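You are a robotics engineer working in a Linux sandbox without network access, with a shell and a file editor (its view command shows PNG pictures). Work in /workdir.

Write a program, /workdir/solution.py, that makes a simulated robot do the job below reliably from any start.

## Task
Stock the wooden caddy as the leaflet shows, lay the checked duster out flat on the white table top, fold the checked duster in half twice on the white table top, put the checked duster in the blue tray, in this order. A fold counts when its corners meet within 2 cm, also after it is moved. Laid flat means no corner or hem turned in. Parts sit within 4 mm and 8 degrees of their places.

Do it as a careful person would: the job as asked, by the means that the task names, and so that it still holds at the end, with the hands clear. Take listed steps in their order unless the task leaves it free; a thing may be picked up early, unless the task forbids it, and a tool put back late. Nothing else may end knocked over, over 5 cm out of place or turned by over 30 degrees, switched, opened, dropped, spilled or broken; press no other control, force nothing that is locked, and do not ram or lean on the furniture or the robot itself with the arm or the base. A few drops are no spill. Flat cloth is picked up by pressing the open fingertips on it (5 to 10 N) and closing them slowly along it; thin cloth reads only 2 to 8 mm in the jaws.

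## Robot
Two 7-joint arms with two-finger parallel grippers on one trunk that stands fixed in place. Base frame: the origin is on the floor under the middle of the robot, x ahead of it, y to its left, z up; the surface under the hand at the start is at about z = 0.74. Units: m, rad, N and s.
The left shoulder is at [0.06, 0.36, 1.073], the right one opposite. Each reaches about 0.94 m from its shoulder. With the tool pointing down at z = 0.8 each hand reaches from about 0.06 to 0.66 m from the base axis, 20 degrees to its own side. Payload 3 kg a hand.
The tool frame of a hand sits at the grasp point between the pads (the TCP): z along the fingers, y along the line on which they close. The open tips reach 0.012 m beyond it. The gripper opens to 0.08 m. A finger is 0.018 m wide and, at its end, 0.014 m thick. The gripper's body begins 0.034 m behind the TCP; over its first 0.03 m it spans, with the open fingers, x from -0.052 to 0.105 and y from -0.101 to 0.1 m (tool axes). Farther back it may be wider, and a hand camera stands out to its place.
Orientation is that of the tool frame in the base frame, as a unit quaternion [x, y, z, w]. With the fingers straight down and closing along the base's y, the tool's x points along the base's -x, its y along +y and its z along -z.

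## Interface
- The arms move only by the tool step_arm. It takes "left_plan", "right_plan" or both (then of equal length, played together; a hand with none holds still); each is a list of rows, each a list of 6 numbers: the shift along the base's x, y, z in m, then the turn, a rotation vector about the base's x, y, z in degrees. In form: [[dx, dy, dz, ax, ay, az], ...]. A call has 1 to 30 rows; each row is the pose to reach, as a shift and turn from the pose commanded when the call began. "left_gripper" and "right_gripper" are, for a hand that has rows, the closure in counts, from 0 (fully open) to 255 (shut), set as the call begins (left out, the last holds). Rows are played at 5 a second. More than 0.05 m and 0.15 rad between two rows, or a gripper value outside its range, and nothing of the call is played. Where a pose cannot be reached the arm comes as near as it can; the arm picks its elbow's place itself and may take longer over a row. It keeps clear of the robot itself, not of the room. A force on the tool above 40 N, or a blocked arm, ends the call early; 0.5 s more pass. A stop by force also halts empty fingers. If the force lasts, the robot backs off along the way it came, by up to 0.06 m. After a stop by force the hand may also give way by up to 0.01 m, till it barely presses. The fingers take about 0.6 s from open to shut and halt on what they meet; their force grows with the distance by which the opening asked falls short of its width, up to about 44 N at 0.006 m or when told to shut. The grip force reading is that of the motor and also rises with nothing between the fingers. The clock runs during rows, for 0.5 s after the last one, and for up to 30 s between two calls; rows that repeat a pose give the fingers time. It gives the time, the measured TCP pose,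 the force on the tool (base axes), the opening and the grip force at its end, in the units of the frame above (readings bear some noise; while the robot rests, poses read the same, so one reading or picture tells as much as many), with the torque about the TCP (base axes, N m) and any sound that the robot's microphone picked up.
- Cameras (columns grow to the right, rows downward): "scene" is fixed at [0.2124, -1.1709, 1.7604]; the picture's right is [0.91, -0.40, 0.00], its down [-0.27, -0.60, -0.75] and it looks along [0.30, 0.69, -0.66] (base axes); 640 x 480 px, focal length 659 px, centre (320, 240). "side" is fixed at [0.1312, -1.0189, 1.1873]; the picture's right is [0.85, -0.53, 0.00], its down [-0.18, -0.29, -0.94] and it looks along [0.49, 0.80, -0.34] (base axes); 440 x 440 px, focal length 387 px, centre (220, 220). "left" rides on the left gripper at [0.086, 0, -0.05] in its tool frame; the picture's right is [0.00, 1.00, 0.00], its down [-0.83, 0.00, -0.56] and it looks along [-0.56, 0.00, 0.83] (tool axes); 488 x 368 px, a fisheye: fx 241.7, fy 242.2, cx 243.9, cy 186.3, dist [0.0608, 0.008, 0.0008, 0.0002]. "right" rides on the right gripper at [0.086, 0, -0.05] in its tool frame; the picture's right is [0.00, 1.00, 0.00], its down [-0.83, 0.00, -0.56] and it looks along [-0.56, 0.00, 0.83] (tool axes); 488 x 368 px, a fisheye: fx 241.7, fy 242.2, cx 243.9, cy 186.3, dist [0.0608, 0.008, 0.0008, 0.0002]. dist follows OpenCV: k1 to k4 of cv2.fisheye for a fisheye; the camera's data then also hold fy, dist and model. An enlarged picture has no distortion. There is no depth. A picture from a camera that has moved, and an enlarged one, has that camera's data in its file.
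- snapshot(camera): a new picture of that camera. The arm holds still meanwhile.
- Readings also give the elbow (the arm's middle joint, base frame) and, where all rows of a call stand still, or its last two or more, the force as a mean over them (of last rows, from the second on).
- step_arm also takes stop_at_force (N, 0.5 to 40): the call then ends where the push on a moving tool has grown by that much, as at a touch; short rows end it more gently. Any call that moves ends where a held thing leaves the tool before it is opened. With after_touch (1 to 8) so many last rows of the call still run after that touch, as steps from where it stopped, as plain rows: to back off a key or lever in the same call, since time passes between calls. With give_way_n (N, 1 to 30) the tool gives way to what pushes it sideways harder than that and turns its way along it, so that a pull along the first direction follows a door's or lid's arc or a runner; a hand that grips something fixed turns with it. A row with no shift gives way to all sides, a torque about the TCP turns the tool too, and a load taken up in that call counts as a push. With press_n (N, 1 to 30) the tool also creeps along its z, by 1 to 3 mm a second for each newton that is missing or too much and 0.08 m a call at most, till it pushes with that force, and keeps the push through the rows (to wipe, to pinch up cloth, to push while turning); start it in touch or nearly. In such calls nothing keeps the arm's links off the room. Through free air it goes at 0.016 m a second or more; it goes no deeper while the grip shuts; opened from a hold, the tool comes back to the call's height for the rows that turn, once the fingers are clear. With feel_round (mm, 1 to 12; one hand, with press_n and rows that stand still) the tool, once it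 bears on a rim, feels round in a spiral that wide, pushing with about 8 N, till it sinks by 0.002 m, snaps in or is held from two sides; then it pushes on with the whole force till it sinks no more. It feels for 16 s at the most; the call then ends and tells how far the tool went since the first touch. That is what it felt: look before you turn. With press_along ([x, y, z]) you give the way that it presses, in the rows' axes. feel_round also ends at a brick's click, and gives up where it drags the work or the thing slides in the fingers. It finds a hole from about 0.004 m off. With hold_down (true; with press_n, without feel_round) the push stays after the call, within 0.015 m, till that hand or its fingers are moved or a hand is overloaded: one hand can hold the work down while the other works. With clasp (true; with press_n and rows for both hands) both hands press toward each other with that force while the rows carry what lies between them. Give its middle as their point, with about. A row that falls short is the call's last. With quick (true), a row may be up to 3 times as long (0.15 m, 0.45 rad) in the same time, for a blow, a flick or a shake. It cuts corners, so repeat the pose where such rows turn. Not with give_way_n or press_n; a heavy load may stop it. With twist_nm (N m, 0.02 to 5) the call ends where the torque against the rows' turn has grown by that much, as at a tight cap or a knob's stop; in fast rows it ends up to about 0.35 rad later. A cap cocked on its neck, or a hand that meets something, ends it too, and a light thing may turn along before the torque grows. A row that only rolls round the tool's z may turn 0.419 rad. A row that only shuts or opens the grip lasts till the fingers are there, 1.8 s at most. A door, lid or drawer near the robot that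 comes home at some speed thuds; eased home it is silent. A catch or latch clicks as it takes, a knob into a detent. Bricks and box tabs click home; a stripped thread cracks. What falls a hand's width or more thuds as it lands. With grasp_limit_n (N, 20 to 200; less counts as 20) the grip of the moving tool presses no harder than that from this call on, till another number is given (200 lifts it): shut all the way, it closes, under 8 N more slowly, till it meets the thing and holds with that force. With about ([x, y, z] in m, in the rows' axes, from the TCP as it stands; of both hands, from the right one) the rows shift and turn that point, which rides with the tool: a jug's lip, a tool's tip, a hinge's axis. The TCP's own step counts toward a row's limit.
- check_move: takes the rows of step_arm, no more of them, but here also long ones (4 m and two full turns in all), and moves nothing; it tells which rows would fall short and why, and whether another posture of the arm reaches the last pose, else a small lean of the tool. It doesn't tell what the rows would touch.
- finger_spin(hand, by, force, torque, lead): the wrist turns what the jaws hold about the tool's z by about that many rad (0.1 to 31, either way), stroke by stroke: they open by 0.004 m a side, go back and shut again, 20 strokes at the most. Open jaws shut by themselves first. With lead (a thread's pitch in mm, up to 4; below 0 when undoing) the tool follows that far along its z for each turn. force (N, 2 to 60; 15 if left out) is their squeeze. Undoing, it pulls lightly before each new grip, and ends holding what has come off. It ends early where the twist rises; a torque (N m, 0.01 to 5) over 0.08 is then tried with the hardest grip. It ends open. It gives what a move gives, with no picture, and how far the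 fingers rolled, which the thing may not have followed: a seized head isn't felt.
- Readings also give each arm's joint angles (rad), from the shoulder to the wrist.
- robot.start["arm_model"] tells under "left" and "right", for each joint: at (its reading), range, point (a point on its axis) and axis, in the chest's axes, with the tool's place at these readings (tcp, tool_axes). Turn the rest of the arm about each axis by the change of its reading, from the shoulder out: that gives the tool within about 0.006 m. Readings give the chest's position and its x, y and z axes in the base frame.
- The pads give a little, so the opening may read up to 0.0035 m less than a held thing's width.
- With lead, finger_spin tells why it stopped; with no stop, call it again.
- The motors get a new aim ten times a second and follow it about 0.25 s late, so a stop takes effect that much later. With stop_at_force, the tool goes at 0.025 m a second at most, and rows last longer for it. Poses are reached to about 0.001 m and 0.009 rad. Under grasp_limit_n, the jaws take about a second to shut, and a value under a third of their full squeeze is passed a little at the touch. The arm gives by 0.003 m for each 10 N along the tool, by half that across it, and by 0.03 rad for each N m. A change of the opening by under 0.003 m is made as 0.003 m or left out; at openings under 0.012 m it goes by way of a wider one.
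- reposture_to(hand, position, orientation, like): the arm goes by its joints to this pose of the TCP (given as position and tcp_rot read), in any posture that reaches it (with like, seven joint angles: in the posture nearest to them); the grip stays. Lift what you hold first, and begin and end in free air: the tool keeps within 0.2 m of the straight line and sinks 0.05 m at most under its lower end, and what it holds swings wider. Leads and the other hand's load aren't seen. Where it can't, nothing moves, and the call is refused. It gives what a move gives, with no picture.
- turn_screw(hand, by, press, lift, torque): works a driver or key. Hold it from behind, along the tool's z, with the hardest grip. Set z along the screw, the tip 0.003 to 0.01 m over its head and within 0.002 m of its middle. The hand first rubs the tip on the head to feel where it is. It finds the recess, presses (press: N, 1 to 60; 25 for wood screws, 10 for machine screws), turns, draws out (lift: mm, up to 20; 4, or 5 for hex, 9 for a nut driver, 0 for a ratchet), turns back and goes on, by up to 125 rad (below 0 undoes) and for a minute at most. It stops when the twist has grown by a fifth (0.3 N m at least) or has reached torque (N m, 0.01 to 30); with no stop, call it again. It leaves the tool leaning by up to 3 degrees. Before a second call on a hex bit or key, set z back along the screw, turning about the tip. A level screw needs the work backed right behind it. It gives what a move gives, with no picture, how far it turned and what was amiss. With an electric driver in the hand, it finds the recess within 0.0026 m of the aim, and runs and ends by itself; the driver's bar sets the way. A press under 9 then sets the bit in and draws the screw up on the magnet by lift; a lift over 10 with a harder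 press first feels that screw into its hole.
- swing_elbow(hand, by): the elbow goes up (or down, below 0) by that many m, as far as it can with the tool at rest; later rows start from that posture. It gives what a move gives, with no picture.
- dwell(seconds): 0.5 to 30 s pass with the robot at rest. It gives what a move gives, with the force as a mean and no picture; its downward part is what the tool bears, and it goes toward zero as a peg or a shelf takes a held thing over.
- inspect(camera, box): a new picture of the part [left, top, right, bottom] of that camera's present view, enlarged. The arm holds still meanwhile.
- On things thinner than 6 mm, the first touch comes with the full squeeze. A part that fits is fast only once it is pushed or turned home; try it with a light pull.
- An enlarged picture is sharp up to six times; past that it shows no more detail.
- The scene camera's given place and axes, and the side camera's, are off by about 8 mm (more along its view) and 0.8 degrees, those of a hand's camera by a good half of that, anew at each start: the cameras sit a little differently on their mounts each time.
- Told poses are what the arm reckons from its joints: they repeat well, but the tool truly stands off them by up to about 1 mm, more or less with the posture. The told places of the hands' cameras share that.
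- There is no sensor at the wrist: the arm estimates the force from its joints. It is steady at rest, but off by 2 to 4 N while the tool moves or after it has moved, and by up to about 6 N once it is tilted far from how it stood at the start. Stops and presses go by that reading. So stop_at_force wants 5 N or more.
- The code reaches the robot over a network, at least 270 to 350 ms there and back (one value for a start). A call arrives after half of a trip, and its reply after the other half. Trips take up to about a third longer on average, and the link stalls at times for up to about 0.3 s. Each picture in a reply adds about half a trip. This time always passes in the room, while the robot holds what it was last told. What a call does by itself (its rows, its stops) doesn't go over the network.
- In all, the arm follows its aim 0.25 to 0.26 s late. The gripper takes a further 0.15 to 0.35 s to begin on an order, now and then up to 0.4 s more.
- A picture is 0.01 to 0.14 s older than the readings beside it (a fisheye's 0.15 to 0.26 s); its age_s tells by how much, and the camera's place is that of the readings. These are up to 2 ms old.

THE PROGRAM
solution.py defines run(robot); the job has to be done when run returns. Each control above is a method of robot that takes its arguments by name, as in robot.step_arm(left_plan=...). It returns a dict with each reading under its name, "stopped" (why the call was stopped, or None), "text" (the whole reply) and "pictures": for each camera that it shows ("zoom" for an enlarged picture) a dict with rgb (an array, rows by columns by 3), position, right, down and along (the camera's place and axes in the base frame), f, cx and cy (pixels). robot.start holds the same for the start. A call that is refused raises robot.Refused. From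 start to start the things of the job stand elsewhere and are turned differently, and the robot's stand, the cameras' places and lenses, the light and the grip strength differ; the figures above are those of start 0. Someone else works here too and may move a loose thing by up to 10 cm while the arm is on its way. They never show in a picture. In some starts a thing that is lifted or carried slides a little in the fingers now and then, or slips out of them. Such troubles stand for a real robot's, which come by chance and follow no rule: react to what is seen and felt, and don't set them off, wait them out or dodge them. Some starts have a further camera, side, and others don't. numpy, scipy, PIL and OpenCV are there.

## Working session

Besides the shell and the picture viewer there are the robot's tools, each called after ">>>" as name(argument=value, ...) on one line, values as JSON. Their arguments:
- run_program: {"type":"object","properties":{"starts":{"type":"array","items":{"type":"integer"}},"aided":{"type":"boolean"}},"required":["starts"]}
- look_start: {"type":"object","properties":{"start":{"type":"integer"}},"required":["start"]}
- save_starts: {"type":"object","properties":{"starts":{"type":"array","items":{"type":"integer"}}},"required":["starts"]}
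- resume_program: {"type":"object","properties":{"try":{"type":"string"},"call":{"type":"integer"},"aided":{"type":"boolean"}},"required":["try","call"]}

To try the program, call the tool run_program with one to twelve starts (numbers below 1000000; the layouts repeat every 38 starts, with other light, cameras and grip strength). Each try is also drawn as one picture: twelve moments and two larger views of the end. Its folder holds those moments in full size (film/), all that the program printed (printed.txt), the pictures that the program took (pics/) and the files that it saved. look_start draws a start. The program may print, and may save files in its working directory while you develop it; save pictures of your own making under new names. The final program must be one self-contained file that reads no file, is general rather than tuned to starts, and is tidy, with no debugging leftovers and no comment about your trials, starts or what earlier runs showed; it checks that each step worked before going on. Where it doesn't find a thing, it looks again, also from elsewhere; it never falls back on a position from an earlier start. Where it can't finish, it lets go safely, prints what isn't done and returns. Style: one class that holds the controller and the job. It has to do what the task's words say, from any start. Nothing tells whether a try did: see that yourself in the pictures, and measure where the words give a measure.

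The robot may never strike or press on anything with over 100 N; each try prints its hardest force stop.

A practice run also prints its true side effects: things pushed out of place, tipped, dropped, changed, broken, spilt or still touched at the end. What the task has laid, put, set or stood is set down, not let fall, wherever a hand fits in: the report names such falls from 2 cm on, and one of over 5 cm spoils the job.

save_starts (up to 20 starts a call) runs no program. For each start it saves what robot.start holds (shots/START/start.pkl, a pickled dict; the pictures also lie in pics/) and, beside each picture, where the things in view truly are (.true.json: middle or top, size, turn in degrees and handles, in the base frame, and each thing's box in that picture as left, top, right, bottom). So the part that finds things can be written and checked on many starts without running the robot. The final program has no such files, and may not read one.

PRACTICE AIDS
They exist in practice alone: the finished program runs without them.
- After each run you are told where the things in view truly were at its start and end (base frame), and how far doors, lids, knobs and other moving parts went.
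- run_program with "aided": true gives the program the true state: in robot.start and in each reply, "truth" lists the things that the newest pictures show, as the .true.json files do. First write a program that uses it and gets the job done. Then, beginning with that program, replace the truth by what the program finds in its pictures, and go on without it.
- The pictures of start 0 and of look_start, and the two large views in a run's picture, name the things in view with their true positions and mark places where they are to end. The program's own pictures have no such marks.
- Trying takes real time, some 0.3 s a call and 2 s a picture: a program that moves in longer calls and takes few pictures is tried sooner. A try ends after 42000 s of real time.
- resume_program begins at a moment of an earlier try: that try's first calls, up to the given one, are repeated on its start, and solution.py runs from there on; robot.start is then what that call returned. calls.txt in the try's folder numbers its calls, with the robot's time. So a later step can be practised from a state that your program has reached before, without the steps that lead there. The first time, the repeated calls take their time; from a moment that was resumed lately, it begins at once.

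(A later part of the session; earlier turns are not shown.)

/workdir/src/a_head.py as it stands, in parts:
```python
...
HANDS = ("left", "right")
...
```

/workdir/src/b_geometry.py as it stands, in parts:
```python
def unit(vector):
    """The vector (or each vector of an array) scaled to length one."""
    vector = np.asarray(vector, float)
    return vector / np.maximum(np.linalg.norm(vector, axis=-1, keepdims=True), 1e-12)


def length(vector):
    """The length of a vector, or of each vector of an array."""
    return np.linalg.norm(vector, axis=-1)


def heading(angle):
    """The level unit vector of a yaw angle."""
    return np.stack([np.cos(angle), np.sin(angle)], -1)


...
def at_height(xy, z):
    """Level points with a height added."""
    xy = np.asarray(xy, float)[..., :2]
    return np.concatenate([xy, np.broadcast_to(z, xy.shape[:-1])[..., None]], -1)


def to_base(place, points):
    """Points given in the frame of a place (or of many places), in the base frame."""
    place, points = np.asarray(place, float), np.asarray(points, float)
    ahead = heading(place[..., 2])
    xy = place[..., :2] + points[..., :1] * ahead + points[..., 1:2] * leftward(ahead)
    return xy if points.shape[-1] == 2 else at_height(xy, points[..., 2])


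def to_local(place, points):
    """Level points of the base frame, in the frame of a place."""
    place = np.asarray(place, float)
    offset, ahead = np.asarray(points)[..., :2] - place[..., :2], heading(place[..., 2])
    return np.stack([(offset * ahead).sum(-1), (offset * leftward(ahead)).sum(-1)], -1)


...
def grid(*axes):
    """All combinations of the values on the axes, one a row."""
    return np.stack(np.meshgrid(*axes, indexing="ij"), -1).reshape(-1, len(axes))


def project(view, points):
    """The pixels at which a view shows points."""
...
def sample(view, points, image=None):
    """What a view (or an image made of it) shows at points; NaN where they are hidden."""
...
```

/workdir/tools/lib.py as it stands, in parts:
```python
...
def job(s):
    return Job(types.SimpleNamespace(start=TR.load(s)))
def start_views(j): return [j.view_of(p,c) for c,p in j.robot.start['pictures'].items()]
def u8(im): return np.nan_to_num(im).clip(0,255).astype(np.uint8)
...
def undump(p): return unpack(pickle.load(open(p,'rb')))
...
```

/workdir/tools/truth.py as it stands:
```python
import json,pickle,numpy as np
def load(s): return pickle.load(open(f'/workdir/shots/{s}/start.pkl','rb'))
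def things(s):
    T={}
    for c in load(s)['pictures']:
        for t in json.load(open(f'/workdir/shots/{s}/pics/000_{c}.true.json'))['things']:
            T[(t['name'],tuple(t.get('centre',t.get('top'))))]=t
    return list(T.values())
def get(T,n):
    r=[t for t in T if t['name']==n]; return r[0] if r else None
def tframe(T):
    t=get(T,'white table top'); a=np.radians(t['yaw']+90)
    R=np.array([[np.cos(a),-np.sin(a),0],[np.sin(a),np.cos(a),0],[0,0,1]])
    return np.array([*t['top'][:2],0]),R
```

```bash
cd /workdir && cat src/d_see.py; cat dev/hook.py dev/r2.py tools/build.sh tools/lib.py
```

```text
    # ------------------------------------------------------------ seeing

    def view_of(self, picture, camera):
        """A white-balanced picture with its camera's data, the robot's own parts blanked out as NaN."""
        image = picture["rgb"].astype(np.float32)
        if camera not in self.gains:
            pixels = image[::4, ::4].reshape(-1, 3)
            pale = pixels[(pixels.min(1) > 0.72 * pixels.max(1)) & (pixels.max(1) < 250)]
            self.gains[camera] = 170 / np.median(pale[pale[:, 0] >= np.percentile(pale[:, 0], 35)], 0)
        told = rigid(np.transpose([picture[axis] for axis in ("right", "down", "along")]), picture["position"])
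        view = {"camera": camera, "told": told, "frame": told, "tool": self.pose(camera) if camera in HANDS else None,
                "focal": np.array([picture["f"], picture.get("fy", picture["f"])]),
                "centre": np.array([picture["cx"], picture["cy"]]) - 0.5, "dist": picture.get("dist"),
                "image": image * self.gains[camera]}
        view["whole"] = view["image"].copy()
        self.remount(view)
        rows, columns = image.shape[:2]
        lines = sight_lines(view, np.stack(np.meshgrid(np.arange(1.5, columns, 4), np.arange(1.5, rows, 4)), -1))
        hidden = np.zeros(lines.shape[:2], bool)
        for hand in HANDS:
            centres, radii = self.idle_body(hand)
            offsets, radii = centres[0] - view["frame"][:3, 3], 1.15 * radii + 0.003
            apart = length(offsets) > np.maximum(1.2 * radii, 0.06)
            widths = np.sqrt(1 - (radii[apart] / length(offsets[apart])) ** 2)
            hidden |= (lines @ unit(offsets[apart]).T > widths).any(-1)
        hidden = cv2.resize(hidden.astype(np.uint8), (columns, rows), interpolation=cv2.INTER_NEAREST)
        blank = ndimage.binary_dilation(ndimage.binary_erosion(image.max(-1) == 0, iterations=2), iterations=6)
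        view["image"][(hidden > 0) | blank] = np.nan
        return view

    def remount(self, view):
        """Set a hand camera's view to where that camera is known to sit."""
        if view["tool"] is not None:
            view["frame"] = view["tool"] @ self.mount[view["camera"]] @ np.linalg.inv(view["tool"]) @ view["told"]

    def look(self, camera):
        """A new view from a camera."""
        return self.view_of(self.order("snapshot", camera=camera)["pictures"][camera], camera)

    def viewpoints(self, hand, target, height, yaw=None, slant=0.3):
        """Choices of poses whose camera, height above a point, sees it from about slant off the vertical."""
        outward = bearing(target[:2] - self.arms[hand]["points"][0, :2])
        wanted = self.table[2] if yaw is None else yaw
        choices = []
        for turn, extra, tilt in grid([0, -0.4, 0.4, -0.8, 0.8], [0, 0.15, 0.3, 0.45], [0, 0.25, 0.5]):
            ahead = heading(wanted + turn)
            eye = at_height(target[:2] - height * np.tan(slant + extra) * ahead, TABLE_Z + height)
            pose = camera_pose(eye, wanted + turn, tilt * heading(outward) + (slant + extra - 0.45) * ahead)
            choices.append((abs(turn) + 3 * extra + 3 * tilt, [pose]))
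        return choices

    def look_at(self, target, height, hands=HANDS, margin=0.025, **how):
        """A view of a point of the table from the hand camera that gets there best, or None."""
        plans = [self.plan({hand: self.viewpoints(hand, target, height, **how)}, margin=margin) for hand in hands]
        costs = [plan[hand]["cost"] + length(target[:2] - self.arms[hand]["points"][0, :2]) if plan else np.inf
                 for hand, plan in zip(hands, plans)]
        if not np.isfinite(min(costs)):
            return None
        self.take_up(plans[np.argmin(costs)])
        return self.look(hands[np.argmin(costs)])

    @staticmethod
    def track_features(views, centre):
        """The pixels (views x features, NaN if lost) of small features of the things about a centre."""
        step, level = 0.001, TABLE_Z + 0.025
        raster = level_grid(centre, 0.26, step, level)
        pictures, valid = [], []
        for view in views:
            grey = np.log(sample(view, raster)[..., 1] + 15)
            seen = np.isfinite(grey)
            grey = np.where(seen, grey, np.nanmean(grey))
            detail = cv2.GaussianBlur(grey, (0, 0), 1.0) - cv2.GaussianBlur(grey, (0, 0), 8.0)
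            pictures.append(np.clip(128 + 110 * detail, 0, 255).astype(np.uint8))
            valid.append(ndimage.minimum_filter(seen, 25, mode="constant").astype(np.uint8))
        first = cv2.goodFeaturesToTrack(pictures[0], 250, 0.02, 8, mask=valid[0], blockSize=9)
        if first is None:
            raise RuntimeError("the camera shows nothing to take its bearings by")
        tracks = [first[:, 0]]
        for picture, seen in zip(pictures[1:], valid[1:]):
            there, found, _ = cv2.calcOpticalFlowPyrLK(pictures[0], picture, first, None, winSize=(15, 15), maxLevel=3)
            back, _, _ = cv2.calcOpticalFlowPyrLK(picture, pictures[0], there, None, winSize=(15, 15), maxLevel=3)
            good = (found[:, 0] > 0) & (length(back - first)[:, 0] < 0.3)
            good &= ndimage.map_coordinates(seen, there[:, 0, ::-1].T, order=0) > 0
            tracks.append(np.where(good[:, None], there[:, 0], np.nan))
        tracks = np.array(tracks)
        tracks = tracks[:, np.isfinite(tracks[..., 0]).sum(0) >= 3]
        return np.array([project(view, at_height(raster[0, 0, :2] + step * track, level))
                         for view, track in zip(views, tracks)])

    def fit_mount(self, hand, views, pixels):
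        """Shift and turn a hand's camera till its sight lines to each feature meet. Gives their median miss."""
        seen = np.isfinite(pixels[..., 0])

        def misses(change):
            turn = Rotation.from_rotvec(change[3:]).as_matrix()
            self.mount[hand] = rigid(turn, change[:3] + CAMERA_SEAT - turn @ CAMERA_SEAT)
            for view in views:
                self.remount(view)
            lines = np.array([sight_lines(view, np.nan_to_num(row)) for view, row in zip(views, pixels)])
            eyes = np.array([view["frame"][:3, 3] for view in views])[:, None, :, None]
            across = (np.eye(3) - lines[..., None] * lines[..., None, :]) * seen[..., None, None]
            points = np.linalg.solve(across.sum(0) + 1e-9 * np.eye(3), (across @ eyes).sum(0))
            return (across @ unit((points - eyes)[..., 0])[..., None])[..., 0][seen]

        best = least_squares(lambda change: np.r_[misses(change).ravel(), 0.2 * change], np.zeros(6),
                             loss="cauchy", f_scale=0.001, x_scale=0.005, diff_step=None, max_nfev=30)
        return np.median(length(misses(best.x)))

    def calibrate(self, hand, centre):
        """Learn how a hand's camera sits on its mount, by turning it over the things about a centre."""
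        ahead = unit(centre - self.arms[hand]["points"][0, :2])
        views = []
        for k, (turn, pitch, roll) in enumerate(((0.0, -0.15, 0.0), (0.0, -0.6, 0.0), (-0.6, -0.2, 0.45),
                                                 (-1.5, 0.0, 0.15), (0.0, 0.3, 0.0), (0.6, -0.2, -0.45),
                                                 (1.5, 0.0, -0.15))):
            choices = []
            for share, back in grid([1.0, 0.8, 0.6, 0.4], [0.07, 0.1, 0.14]):
                eye = at_height(centre - back * ahead + 0.03 * min(k, 1) * heading(2.4 * k), TABLE_Z + 0.29)
                choices.append((10 * back - 3 * share, [camera_pose(eye, bearing(ahead) + share * turn,
                                                                    share * (pitch * ahead + roll * leftward(ahead)))]))
            plan = self.plan({hand: choices}, margin=0.045)
            if plan is not None:
                self.take_up(plan)
                views.append(self.look(hand))
        self.saved[hand] = (views, centre)
        if len(views) < 4 or self.fit_mount(hand, views, self.track_features(views, centre)) > 0.004:
            self.mount[hand] = np.eye(4)
            return False
        return True

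    @staticmethod
    def fit_outline(views, feature, corners, places, blur, finest=0.005):
        """The place at which a flat shape stands out best from its surroundings in a feature.

        The search begins at places, about blur apart. Gives the place and each side's contrast.
        """
        images = [feature(view["image"]) for view in views]
        sides = np.roll(corners, -1, 0) - corners
        edge = corners[:, None] + np.linspace(0.05, 0.95, 12)[:, None] * sides[:, None]
        inward = unit(np.roll(sides, -1, 0))[:, None]
        swing = 1 / length(corners[:, :2]).max()
        while True:
            inner, outer = (to_base(places[:, None, None], edge + way * blur * inward) for way in (1, -1))
            steps = np.array([sample(view, inner, image) - sample(view, outer, image)
                              for view, image in zip(views, images)])
            contrast = np.nansum(np.clip(steps / 0.4, -1, 1), (0, 3)) / (np.isfinite(steps).sum((0, 3)) + 4)
            order = np.argsort(-contrast.sum(1))
            if blur < finest:
                return places[order[0]], contrast[order[0]]
            blur /= 1.6
            nearby = grid(*[np.linspace(-1.0, 1.0, 4)] * 3) * [blur, blur, blur * swing]
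            places = (places[order[:16], None] + nearby).reshape(-1, 3)

    def find_table(self, views, finest):
        """Find the table as the largest light area. Tells whether its edges bear that out."""
        step = 0.01
        raster = level_grid((0.7, 0.0), 1.5, step, TABLE_Z)
        light = [np.clip(4 * (lightness(sample(view, raster)) - 4.4), -2, 1) for view in views]
        votes = np.nan_to_num(np.fmin.reduce(light), nan=0.1).astype(np.float32)
        middle, size = (len(raster) - 1) / 2, tuple(np.round(2 * TABLE_HALF / step).astype(int).tolist())
        guesses = []
        for yaw in np.arange(-0.9, 0.9, 0.03):
            turned = cv2.warpAffine(votes, cv2.getRotationMatrix2D((middle, middle), np.degrees(yaw), 1), votes.shape)
            _, score, _, spot = cv2.minMaxLoc(cv2.blur(turned, size, borderType=cv2.BORDER_CONSTANT))
            guesses.append((score, *to_base((0.7, 0.0, yaw), step * (np.array(spot) - middle)), yaw))
        places = max(guesses)[1:] + grid(*[np.linspace(-0.06, 0.06, 7)] * 3)
        top = at_height(rectangle(TABLE_HALF), TABLE_Z)
        self.table, contrast = self.fit_outline(views, lightness, top, places, 0.03, finest)
        self.contrast = contrast
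        return max(contrast[0], contrast[2]) > 0.15 and contrast[1] + contrast[3] > 0.5

    def find_leaflet(self, views):
        """Find the leaning card of the leaflet; if it is not made out, all the back of the table is avoided."""
        card = at_height(rectangle((LEAFLET_SETBACK / 2, LEAFLET_HALF_WIDTH)) + [LEAFLET_SETBACK / 2, 0],
                         TABLE_Z + LEAFLET_HEIGHT * np.array([1, 0, 0, 1]))
        places = self.on_table(np.arange(0.04, 0.18, 0.015), np.arange(-0.5, 0.5, 0.015), np.arange(-0.3, 0.31, 0.075))
        place, contrast = self.fit_outline(views, lightness, card, places, 0.012)
        self.contrast = contrast
        self.leaflet = place if contrast.sum() > 0.5 else None

    def find_tray(self, views):
        """Find the tray by its rim. Tells whether it was seen."""
        rim = at_height(rectangle(TRAY_HALF), TABLE_Z + TRAY_HEIGHT)
        places = self.on_table(np.arange(-0.27, 0.28, 0.03), np.arange(-0.6, 0.61, 0.03), np.arange(-1.5, 1.6, 0.2))
        place, contrast = self.fit_outline(views, blueness, rim, places, 0.03)
        self.contrast = contrast
        if contrast.sum() > 1:
            self.tray = place
        return contrast.sum() > 1

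    def on_table(self, depths, widths, yaws):
        """A raster of places given in the table's frame, in the base frame."""
        return to_base(self.table, grid(depths, widths, yaws)) + [0, 0, self.table[2]]

    def busiest_spot(self, hand, views):
        """The spot in easy reach of a hand about which the views show the most coloured detail."""
        raster = level_grid(self.table, 0.75, 0.005, TABLE_Z + 0.02)
        local = to_local(self.table, raster)
        inside = (np.abs(local) < TABLE_HALF - 0.03).all(-1) & (local[..., 0] < 0.05)
        detail = []
        for view in views:
            picture = sample(view, raster)
            warmth = np.maximum(picture[..., 0] - picture[..., 2], 0)
            detail.append(np.nan_to_num(np.hypot(*np.gradient(warmth)), nan=-1.0))
        busy = ndimage.gaussian_filter(np.clip(np.max(detail, 0), 0, 30) * inside, 14)
        distance = length(raster[..., :2] - self.arms[hand]["points"][0, :2])
        ease = np.exp(-((distance - 0.52) / 0.2) ** 2) * (local[..., 1] < TABLE_HALF[1] - 0.3) * (local[..., 0] < -0.1)
        return raster[np.unravel_index(np.argmax(busy * ease), busy.shape)][:2]

    def survey(self):
        """Views from above of the whole front of the table."""
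        views = [self.look_at(to_base(self.table, [-0.12, along]), 0.36, margin=0.04)
                 for along in (-0.38, -0.05, 0.2, 0.36, 0.5)]
        return [view for view in views if view is not None]

    def get_bearings(self):
        """Find the furniture and calibrate the hand cameras."""
        views = [self.view_of(picture, camera) for camera, picture in self.robot.start["pictures"].items()]
        if not self.find_table(views, 0.02):
            raise RuntimeError("the table was not found")
        for hand in HANDS:
            self.park(hand)
        for hand in HANDS:
            self.calibrate(hand, self.busiest_spot(hand, [view for view in views if view["camera"] in HANDS]))
        self.saved["survey"] = self.survey()

    def caddy_obstacles(self, without):
        return [block(self.table, TABLE_HALF, TABLE_Z + 0.08)]

import sys, time, pickle, traceback
def setup(robot):
    sys.stdout=open('log.txt','w',buffering=1); np.set_printoptions(precision=4,suppress=True,linewidth=200)
    job=Job(robot); job.t0=time.time(); job.ncall=0; job.truth={}
    order=job.order
    def logged(control,**a):
        r=order(control,**a); job.ncall+=1
        for t in r.get('truth') or []: job.truth[t['name']]=t
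        if r.get('truth'): job.truths=r['truth']
        H=[h for h in HANDS if h+'_plan' in a or a.get('hand')==h]
        print('#%d %.1f/%.0f'%(job.ncall,job.readings['t'],time.time()-job.t0),control[:4],a.get('camera',''),*[f"{h[0]} n{len(a.get(h+'_plan',[]))} p{job.readings[h+'_position']} f{job.readings[h+'_contact_force']} w{job.opening(h)}" for h in H],
              'dq %.2f'%np.abs(job.joints(a['hand'])-a['like']).max() if 'like' in a else '',*[k for k in a if k in('press_n','stop_at_force','feel_round')],r.get('stopped') or '')
        return r
    job.order=logged
    return job
def pack(x):
    if isinstance(x,dict): return {k:(v.astype(np.float16) if k=='image' else pack(v)) for k,v in x.items() if k!='whole'}
    if isinstance(x,(list,tuple)): return [pack(v) for v in x]
    return x
def dump(name,x): pickle.dump(pack(x),open(name+'.pkl','wb'))
def run(robot):
    job=setup(robot)
    try:
        job.get_bearings(); Z=[]
        def zoom(p,r):
            v=job.look('left'); c=project(v,p); w=r/length(p-v['frame'][:3,3])*v['focal'][0]
            box=np.clip([c[0]-w,c[1]-w,c[0]+w,c[1]+w],0,[488,368,488,368]).astype(int).tolist()
            Z.append((v,job.view_of(job.order('inspect',camera='left',box=box)['pictures']['zoom'],'left')))
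        T=job.truth; c=np.array(T['wooden caddy']['centre'])
        job.look_at(c,0.22,['left'],slant=0.0); zoom(c,0.13)
        job.look_at(c,0.17,['left'],slant=0.9); zoom(c,0.13); zoom(np.array(T['caddy leaflet']['centre']),0.2)
        for n in ('white sleeving spool','red terminal pot','amber tape roll'):
            c=np.array(T[n]['centre']); job.look_at(c,0.17,['left'],slant=0.75); zoom(c,0.04)
        job.saved['zoom']=Z
    except Exception: traceback.print_exc(file=sys.stdout)
    job.saved['table']=job.table; dump('saved',job.saved)
#!/bin/bash
cd /workdir; cat src/[a-y]_*.py "$@" > solution.py; python3 -c "import ast;ast.parse(open('solution.py').read())"
import sys,glob,types,pickle,time; sys.path.insert(0,'/workdir/tools')
import numpy as np, cv2
import truth as TR
from mont import grid as montage, L
np.set_printoptions(precision=4,suppress=True,linewidth=170)
exec(''.join(open(f).read() for f in sorted(glob.glob('/workdir/src/[a-y]_*.py'))))
def job(s):
    return Job(types.SimpleNamespace(start=TR.load(s)))
def start_views(j): return [j.view_of(p,c) for c,p in j.robot.start['pictures'].items()]
def u8(im): return np.nan_to_num(im).clip(0,255).astype(np.uint8)
def topshow(im): return np.ascontiguousarray(u8(im).swapaxes(0,1)[::-1,::-1])
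def unpack(x):
    if isinstance(x,dict): return {k:(v.astype(np.float32) if k=='image' else unpack(v)) for k,v in x.items()}
    if isinstance(x,(list,tuple)): return [unpack(v) for v in x]
    return x
def undump(p): return unpack(pickle.load(open(p,'rb')))
class Fake:
    """kinematic stand-in for the robot"""
    class Refused(Exception): pass
    def __init__(s,n): s.start=TR.load(n); s.job=None; s.n=0
    def put(s,h,q):
        T=s.job.flange(h,q[None])[0]; return {h+'_position':T[:3,3],h+'_tcp_rot':Rotation.from_matrix(T[:3,:3]).as_quat(),h+'_joint angles':q,'stopped':None,'text':''}
    def reposture_to(s,hand,like,**k): s.n+=1; return s.put(hand,np.array(like))
    def snapshot(s,camera): return {'pictures':{camera:s.start['pictures'][camera]}}
    def step_arm(s,**a):
        r={}
        for h in HANDS:
            if h+'_plan' in a:
                q=s.job.joints(h)[None]; T=s.job.aim[h]
                for row in a[h+'_plan']:
                    q,ok=s.job.solve(h,q,rigid(Rotation.from_rotvec(row[3:],degrees=True).as_matrix()@T[:3,:3],T[:3,3]+row[:3])[None],3)
                r.update(s.put(h,q[0]))
                if h+'_gripper' in a: r[h+'_gripper_width']=max(0.003,0.08*(1-a[h+'_gripper']/255))
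        return r
def fake(n):
    r=Fake(n); r.job=Job(r); return r.job
```

```bash
cd /workdir && cat tools/truth.py tools/mont.py tools/show.py; cat shots/0/pics/000_scene.true.json | head -c 2500; ls shots/0 shots/0/pics runs/018_start0
```

```text
import json,pickle,numpy as np
def load(s): return pickle.load(open(f'/workdir/shots/{s}/start.pkl','rb'))
def things(s):
    T={}
    for c in load(s)['pictures']:
        for t in json.load(open(f'/workdir/shots/{s}/pics/000_{c}.true.json'))['things']:
            T[(t['name'],tuple(t.get('centre',t.get('top'))))]=t
    return list(T.values())
def get(T,n):
    r=[t for t in T if t['name']==n]; return r[0] if r else None
def tframe(T):
    t=get(T,'white table top'); a=np.radians(t['yaw']+90)
    R=np.array([[np.cos(a),-np.sin(a),0],[np.sin(a),np.cos(a),0],[0,0,1]])
    return np.array([*t['top'][:2],0]),R
import pickle,numpy as np,cv2,sys
from PIL import Image
def load(s): return pickle.load(open(f'/workdir/shots/{s}/start.pkl','rb'))
def grid(ims,cols,path,labels=None):
    h=max(i.shape[0] for i in ims); w=max(i.shape[1] for i in ims)
    rows=(len(ims)+cols-1)//cols
    out=np.zeros((rows*h,cols*w,3),np.uint8)
    for k,i in enumerate(ims):
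        i=np.ascontiguousarray(i)
        if i.ndim==2: i=np.dstack([i]*3)
        i=i.astype(np.uint8).copy()
        if labels: cv2.putText(i,str(labels[k]),(4,16),0,0.55,(255,0,255),2)
        out[k//cols*h:k//cols*h+i.shape[0],k%cols*w:k%cols*w+i.shape[1]]=i
    Image.fromarray(out).save(path)
def L(p): return np.array(Image.open(p).convert('RGB'))
import json
def cam(path):
    c=json.load(open(path[:-4]+'.json'))
    c={k:(np.array(v) if isinstance(v,list) else v) for k,v in c.items()}; c['rgb']=L(path); return c
import sys,glob,os; sys.path.insert(0,'/workdir/tools')
from mont import *
# usage: show.py out cols scale files...
out,cols,sc=sys.argv[1],int(sys.argv[2]),float(sys.argv[3])
fs=sys.argv[4:]
ims=[L(f) for f in fs]
ims=[i[::-1,::-1] if ('left' in os.path.basename(f) or 'right' in os.path.basename(f)) else i for i,f in zip(ims,fs)]
if sc!=1: ims=[cv2.resize(i,None,fx=sc,fy=sc,interpolation=cv2.INTER_AREA if sc<1 else cv2.INTER_CUBIC) for i in ims]
grid(ims,cols,f'/workdir/view/{out}.png',[os.path.basename(f)[:-4] for f in fs])
{"time_s": 0.0, "things": [{"name": "wooden caddy", "centre": [0.66, 0.216, 0.78], "size": [0.252, 0.132, 0.08], "yaw": -86.0, "tilt": 0, "foot_top_z": [0.74, 0.82], "box": [223, 123, 308, 198]}, {"name": "white sleeving spool", "centre": [0.523, 0.24, 0.762], "size": [0.044, 0.042, 0.044], "yaw": -17.0, "tilt": 0, "foot_top_z": [0.74, 0.784], "box": [201, 154, 219, 178]}, {"name": "red sleeving spool", "centre": [0.424, 0.304, 0.762], "size": [0.044, 0.042, 0.044], "yaw": -158.0, "tilt": 0, "foot_top_z": [0.74, 0.784], "box": [157, 150, 176, 174]}, {"name": "yellow sleeving spool", "centre": [0.492, 0.041, 0.762], "size": [0.044, 0.042, 0.044], "yaw": -63.0, "tilt": 0, "foot_top_z": [0.74, 0.784], "box": [213, 200, 233, 226]}, {"name":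 "green sleeving spool", "centre": [0.713, 0.41, 0.762], "size": [0.044, 0.042, 0.044], "yaw": 6.0, "tilt": 0, "foot_top_z": [0.74, 0.784], "box": [249, 108, 265, 129]}, {"name": "blue terminal pot", "centre": [0.446, 0.237, 0.764], "size": [0.036, 0.036, 0.048], "yaw": -117.0, "tilt": 0, "foot_top_z": [0.74, 0.788], "box": [174, 162, 190, 184]}, {"name": "red terminal pot", "centre": [0.526, 0.165, 0.764], "size": [0.036, 0.036, 0.048], "yaw": -179.0, "tilt": 0, "foot_top_z": [0.74, 0.788], "box": [213, 169, 228, 192]}, {"name": "yellow terminal pot", "centre": [0.65, 0.507, 0.764], "size": [0.036, 0.036, 0.048], "yaw": 78.0, "tilt": 0, "foot_top_z": [0.74, 0.788], "box": [219, 96, 232, 116]}, {"name": "amber tape roll", "centre": [0.53, 0.38, 0.749], "size": [0.054, 0.054, 0.019], "yaw": -110.0, "tilt": 0, "foot_top_z": [0.74, 0.759], "box": [188, 134, 209, 151]}, {"name": "amber tape roll", "centre": [0.468, 0.496, 0.749], "size": [0.054, 0.054, 0.019], "yaw": 65.0, "tilt": 0, "foot_top_z": [0.74, 0.759], "box": [156, 119, 176, 135]}, {"name": "amber tape roll", "centre": [0.574, 0.499, 0.749], "size": [0.054, 0.054, 0.019], "yaw": 162.0, "tilt": 0, "foot_top_z": [0.74, 0.759], "box": [192, 110, 211, 126]}, {"name": "checked duster", "centre": [0.627, -0.164, 0.765], "corners": [[0.72, -0.239, 0.741], [0.549, -0.064, 0.743], [0.524, -0.099, 0.748], [0.636, -0.257, 0.745]], "top_z": 0.811, "own_corners": [[0.549, -0.064, 0.743], [0.617, -0.151, 0.741], [0.72, -0.239, 0.741], [0.623, -0.098, 0.775]], "lies_open": 0.17, "box": [257, 226, 362, 283]}, {"name": "white table top", "top": [0.723, -0.097, 0.74], "size": [1.345, 0.68], "yaw": -88.0}, {"name": "tray", "top": [0.619, -0.489, 0.744], "size": [0.229, 0.284], "yaw": -10runs/018_start0:
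calls.txt
film
film.png
log.txt
pics
printed.txt
saved.pkl
solution.py

shots/0:
pics
start.pkl

shots/0/pics:
000_left.json
000_left.png
000_left.true.json
000_right.json
000_right.png
000_right.true.json
000_scene.json
000_scene.png
000_scene.true.json
000_side.json
000_side.png
000_side.true.json
```

```bash
cd /workdir && cat > /tmp/v.py <<'E'
exec(open('/workdir/tools/lib.py').read())
S=undump('runs/018_start0/saved.pkl')
ims=[u8(v['image']) for v in S['survey']]+[u8(S['zoom'][0][0]['image'])]
import mont
from PIL import Image
Image.fromarray(np.vstack([np.hstack(ims[:3]),np.hstack(ims[3:6])])).save('view/a.png')
for v,z in S['zoom']: print(z['image'].shape,z['focal'],z['centre'],z['frame'][:3,3],v['frame'][:3,3])
Image.fromarray(u8(S['zoom'][0][1]['image'])).save('view/b.png')
E
python3 /tmp/v.py
```

```text
(488, 488, 3) [280.4 280.4] [243.1 273.3] [0.5856 0.213  0.9661] [0.5856 0.213  0.9662]
(488, 488, 3) [417.2 417.2] [241.9 246.3] [0.4375 0.2086 0.9112] [0.4375 0.2086 0.9112]
(488, 488, 3) [463.4 463.4] [149.8   4.8] [0.4375 0.2085 0.9112] [0.4375 0.2086 0.9112]
(488, 488, 3) [1340. 1340.] [242.6 325.3] [0.3566 0.2339 0.9125] [0.3566 0.2339 0.9125]
(488, 488, 3) [1323.5 1323.5] [239.6 315.9] [0.3595 0.1586 0.9124] [0.3594 0.1586 0.9124]
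(488, 488, 3) [1380.3 1380.3] [239.4 389.6] [0.4619 0.3748 0.9112] [0.4619 0.3748 0.9112]
```

View /workdir/view/a.png

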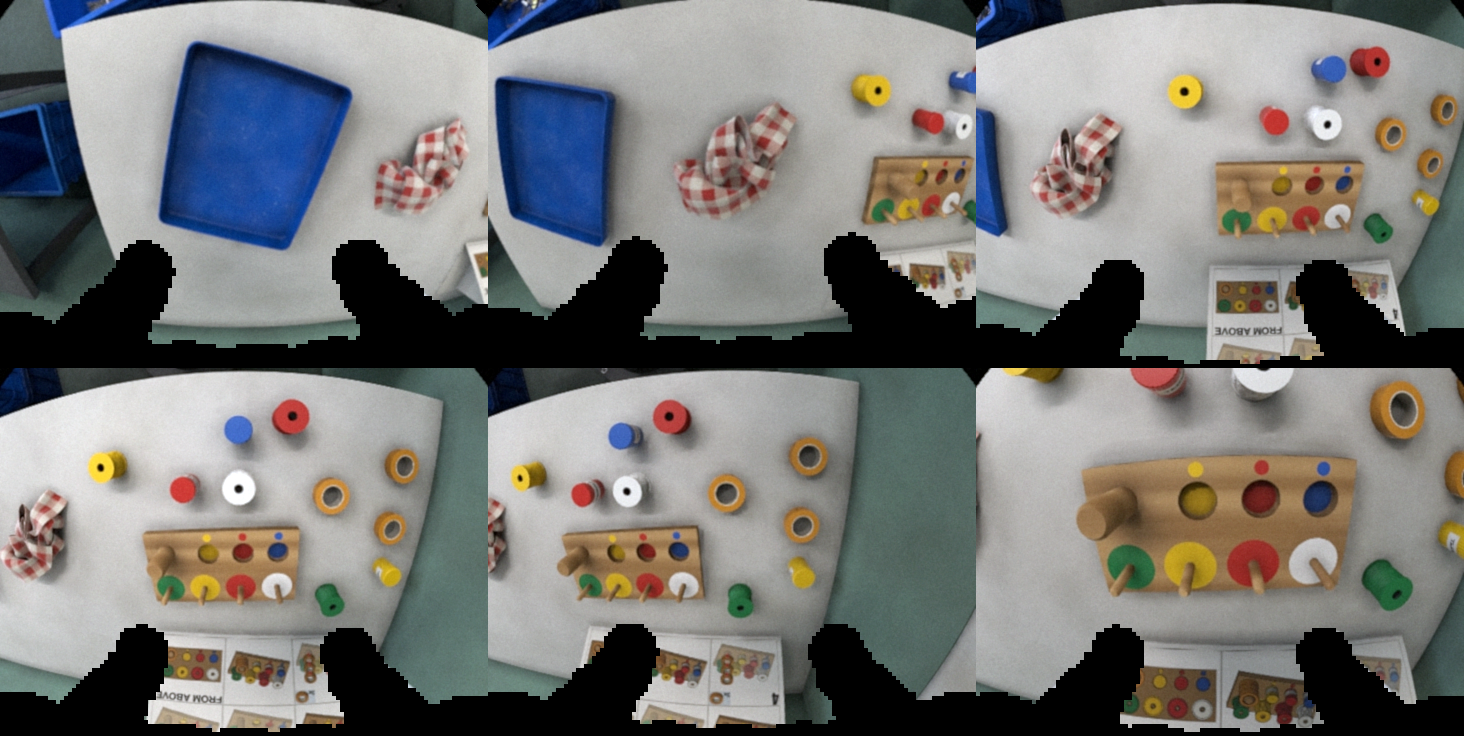

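```bash
cd /workdir && cat > /tmp/v.py <<'E'
exec(open('/workdir/tools/lib.py').read())
S=undump('runs/018_start0/saved.pkl')
place=np.array([0.66,0.216,np.radians(4)])
ims=[]
for v in (S['zoom'][0][1],S['zoom'][1][1],S['survey'][2]):
    xs=np.arange(0.08,-0.08,-0.0004); ys=np.arange(0.14,-0.14,-0.0004)
    P=to_base(place,at_height(np.stack(np.meshgrid(xs,ys,indexing='ij'),-1),0.758))
    ims.append(u8(sample(v,P)))
ims.append(cv2.resize(u8(S['zoom'][1][1]['image'])[::-1,::-1][100:380],(700,400)))
montage(ims,2,'view/a.png')
E
python3 /tmp/v.py
```

```text
(no output)
```

View /workdir/view/a.png

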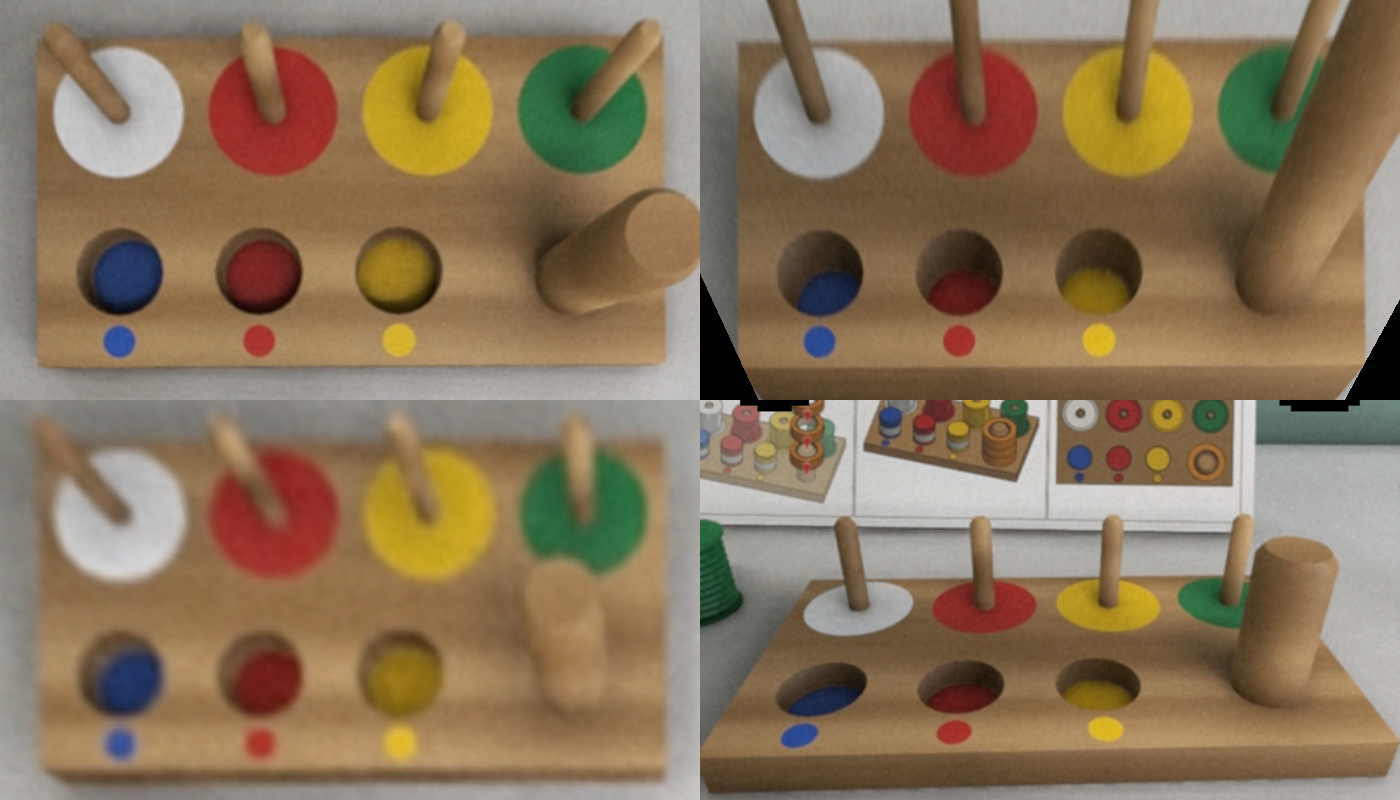

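```bash
cd /workdir && cat > /tmp/v.py <<'E'
exec(open('/workdir/tools/lib.py').read())
def edges(v,P,N,reach):
    t=np.linspace(-reach,reach,41)
    prof=np.sqrt(np.maximum(sample(v,P[:,None]+t[:,None]*N[:,None]),0)+5)
    g=length(ndimage.gaussian_filter1d(prof,0.0004/(t[1]-t[0]),axis=1,order=1,mode='nearest'))
    ok=np.isfinite(g).all(1); g=np.nan_to_num(g)
    w=np.maximum(g-0.6*g.max(1,keepdims=True),0)
    off=(w*t).sum(1)/(w.sum(1)+1e-9)
    return (P+off[:,None]*N)[ok]
def fit(views,c,r,ang=(0,2*np.pi),fixz=False):
    p=np.array([*c,r]); a=np.linspace(*ang,72,endpoint=False); N=at_height(heading(a),0)
    for reach in (0.003,0.002,0.0015,0.0015):
        E=[edges(v,p[:3]+p[3]*N,N,reach) for v in views]
        def res(q):
            R=[]
            for v,e in zip(views,E):
                eye=v['frame'][:3,3]; e=eye+(e-eye)*((q[2]-eye[2])/(e[:,2]-eye[2]))[:,None]
                R.append(length(e[:,:2]-q[:2])-q[3])
            return np.r_[np.concatenate(R),(q[2]-c[2])*(1000 if fixz else 0.01)*np.ones(50)]
        p=least_squares(res,p,loss='cauchy',f_scale=0.0002,x_scale=0.001).x
    return p,np.median(np.abs(res(p)))
for s in (0,18,149):
    S=undump(f'runs/018_start{s}/saved.pkl'); Z=S['zoom']
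    T=TR.things(s%38); t=TR.get(T,'wooden caddy'); print(s,t['centre'],t['yaw'])
    if s==149: continue
    place=np.array([*t['centre'][:2],np.radians(t['yaw']+90)])
    V=[Z[0][1],Z[1][1]]
    for n,x,y,z,r in [('w',.035,.093,.758,.026),('r',.035,.031,.758,.026),('y',.035,-.031,.758,.026),('g',.035,-.093,.758,.026),
        ('hb',-.028,.092,.758,.017),('hr',-.028,.036,.758,.017),('hy',-.028,-.02,.758,.017),('db',-.056,.092,.758,.0065),('dr',-.056,.036,.758,.0065),('dy',-.056,-.02,.758,.0065),('post',-.03,-.09,.82,.0125),('bottom',-.028,.036,.744,.016)]:
        p,e=fit(V,to_base(place,[x,y,z]),r)
        print(n,to_local(place,p[:2])*1000,p[2:]*1000,e*1000)
    for k,(n,r,z) in enumerate((('white sleeving spool',.0215,.784),('red terminal pot',.018,.788),('amber tape roll',.027,.759))):
        for t in T:
            if t['name']==n:
                px=project(Z[3+k][1],t['centre'])
                if (px>100).all() and (px<400).all():
                    for rr in (r,)+{0:(.0065,),1:(),2:(.0165,.019)}[k]:
                        print(n,t['centre'],fit([Z[3+k][1]],[*t['centre'][:2],z],rr,fixz=True))
S=undump('runs/018_start0/saved.pkl'); Z=S['zoom']
montage([u8(Z[k][1]['image'])[::-1,::-1] for k in (3,4,5)],3,'view/a.png')
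E
python3 /tmp/v.py
```

```text
0 [0.66, 0.216, 0.78] -86.0
w [35.392  92.8634] [757.6396  26.1358] 0.0369939367321874
r [35.7176 30.9883] [757.6523  25.5837] 0.058446200903556136
y [ 36.234  -30.9272] [757.552   25.8875] 0.06425989240684514
g [ 36.325  -92.8015] [757.8985  25.4982] 0.05987430196691991
hb [-28.4649  92.5861] [757.4642  17.2098] 0.05546416696626012
hr [-28.0959  36.6365] [757.3789  17.2268] 0.05628655660717789
hy [-27.8502 -19.3208] [757.434   17.2961] 0.04477530550213958
db [-56.4794  92.4263] [757.9379   6.1821] 0.01828612410733222
dr [-56.1856  36.5221] [757.9414   6.234 ] 0.02703549129931017
dy [-55.6187 -19.425 ] [757.9677   6.2504] 0.0361795552864877
post [-31.2281 -88.2663] [819.5176  11.479 ] 0.06186488326455353
bottom [-27.923   36.8337] [745.7964  15.5673] 0.14265859380488843
white sleeving spool [0.523, 0.24, 0.762] (array([0.5222, 0.2408, 0.784 , 0.0219]), np.float64(7.983243902708395e-06))
white sleeving spool [0.523, 0.24, 0.762] (array([0.5212, 0.2405, 0.784 , 0.0057]), np.float64(6.203585736078154e-05))
red terminal pot [0.526, 0.165, 0.764] (array([0.524 , 0.1649, 0.788 , 0.0178]), np.float64(3.1917635157334076e-05))
amber tape roll [0.574, 0.499, 0.749] (array([0.5733, 0.499 , 0.759 , 0.0269]), np.float64(8.58752748604183e-06))
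amber tape roll [0.574, 0.499, 0.749] (array([0.5736, 0.4996, 0.759 , 0.017 ]), np.float64(3.384320746363349e-05))
amber tape roll [0.574, 0.499, 0.749] (array([0.5736, 0.4996, 0.759 , 0.017 ]), np.float64(3.270574567159831e-05))
18 [0.582, 0.304, 0.78] 89.0
w [36.2546 92.8537] [758.6837  26.0121] 0.056448266550043064
r [36.271  30.9481] [758.6495  25.8089] 0.020708899507839232
y [ 36.2477 -30.8972] [758.5709  25.8876] 0.05218390831786962
g [ 36.2713 -92.8267] [758.5537  25.7438] 0.037797001195518515
hb [-27.5514  92.7969] [758.362   17.3611] 0.0550223843200949
hr [-27.6009  36.9339] [758.2364  17.3615] 0.0469967454272361
hy [-27.4142 -18.9723] [758.2956  17.3606] 0.060798788854791314
db [-55.4503  92.7487] [758.6839   6.2364] 0.035166196045335454
dr [-55.4513  36.8834] [758.709   6.3  ] 0.0507125559056419
dy [-54.9968 -18.9923] [758.7701   6.2353] 0.05495971233132482
post [-31.494  -87.8669] [820.1547  11.3822] 0.08208943617706282
bottom [-31.4675  37.6244] [742.3195  15.2017] 0.28410711671167377
white sleeving spool [0.368, 0.628, 0.762] (array([0.3682, 0.6283, 0.784 , 0.0219]), np.float64(1.108888929985015e-05))
white sleeving spool [0.368, 0.628, 0.762] (array([0.3677, 0.6271, 0.784 , 0.0055]), np.float64(6.571483733997744e-05))
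red terminal pot [0.437, 0.559, 0.764] (array([0.4357, 0.5597, 0.788 , 0.0178]), np.float64(2.9835900301295945e-05))
amber tape roll [0.562, 0.613, 0.749] (array([0.5618, 0.6133, 0.759 , 0.027 ]), np.float64(7.929254157981389e-06))
amber tape roll [0.562, 0.613, 0.749] (array([0.5622, 0.614 , 0.759 , 0.017 ]), np.float64(3.904594136983075e-05))
amber tape roll [0.562, 0.613, 0.749] (array([0.5622, 0.614 , 0.759 , 0.017 ]), np.float64(3.7309770788246724e-05))
149 [0.653, 0.343, 0.78] 107.0
```

View /workdir/view/a.png

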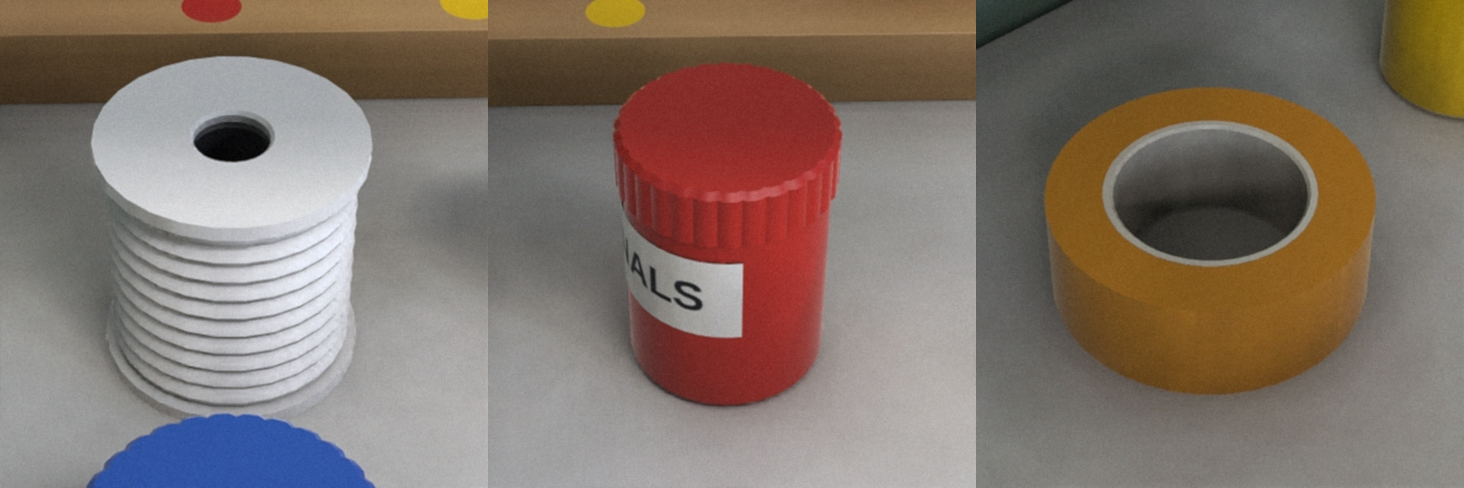

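```bash
cd /workdir && cat > /tmp/v.py <<'E'
exec(open('/workdir/tools/lib.py').read())
import collections
C=collections.defaultdict(list)
for s in range(38):
    j=job(s); V=[v for v in start_views(j) if v['camera'] in HANDS]
    for f in glob.glob(f'runs/01[78]_start{s}/saved.pkl'):
        S=undump(f); V+=S['survey']+S['left'][0]+S['right'][0]+[z[0] for z in S.get('zoom',[])]
    T=TR.things(s); a=heading(np.arange(0,6.28,0.3))
    for t in T:
        n=t['name']; R=[]
        if 'spool' in n: R=[(n,at_height(t['centre'][:2]+0.014*a,0.784))]
        if 'pot' in n: R=[(n,at_height(t['centre'][:2]+0.008*a,0.788))]
        if 'tape' in n: R=[(n,at_height(t['centre'][:2]+0.022*a,0.759))]
        if n=='wooden caddy':
            pl=[*t['centre'][:2],np.radians(t['yaw']+90)]
            R=[('wood',to_base(pl,at_height(grid([0.0],np.linspace(-0.05,0.11,12)),0.758)))]
        for n,P in R:
            for k,v in enumerate(V):
                if k<2 and 'tape' in n: continue
                d=unit(P.mean(0)-v['frame'][:3,3])
                if d[2]>-0.6: continue
                c=sample(v,P)
                if np.isfinite(c).all(): C[n].append(np.median(c,0))
for n,c in C.items():
    c=np.array(c,np.float32); h=cv2.cvtColor(c[None]/255,cv2.COLOR_RGB2HSV)[0]; h[:,0]=(h[:,0]+60)%360-60
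    print(n,len(c),np.median(c,0).round(),'H',np.percentile(h[:,0],[1,10,50,90,99]).round(),'S',np.percentile(h[:,1],[1,10,50,90,99]).round(2),'V',np.percentile(h[:,2],[1,50,99]).round(2))
E
python3 /tmp/v.py
```

```text
wood 126 [137. 105.  70.] H [30. 31. 31. 32. 33.] S [0.46 0.48 0.49 0.51 0.52] V [0.34 0.54 0.66]
white sleeving spool 102 [218. 218. 220.] H [-29.  87. 213. 240. 261.] S [0.   0.01 0.02 0.03 0.03] V [0.62 0.86 1.12]
red sleeving spool 79 [167.  48.  46.] H [-0.  1.  2.  2.  3.] S [0.62 0.66 0.73 0.76 0.78] V [0.46 0.66 0.81]
yellow sleeving spool 163 [218. 185.  44.] H [46. 47. 48. 50. 55.] S [0.54 0.72 0.8  0.84 0.86] V [0.56 0.85 1.15]
green sleeving spool 124 [ 48. 126.  75.] H [136. 140. 141. 143. 144.] S [0.45 0.5  0.62 0.64 0.66] V [0.25 0.49 0.72]
blue terminal pot 141 [ 53.  93. 178.] H [219. 220. 221. 223. 226.] S [0.45 0.56 0.7  0.73 0.76] V [0.47 0.7  0.93]
red terminal pot 123 [177.  51.  47.] H [1. 1. 2. 3. 3.] S [0.5  0.69 0.73 0.75 0.79] V [0.51 0.69 0.97]
yellow terminal pot 85 [191. 159.  32.] H [47. 47. 48. 49. 49.] S [0.77 0.8  0.83 0.89 0.91] V [0.57 0.75 1.03]
amber tape roll 153 [169. 122.  58.] H [26. 31. 34. 35. 50.] S [0.36 0.45 0.67 0.75 0.78] V [0.44 0.66 0.94]
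```

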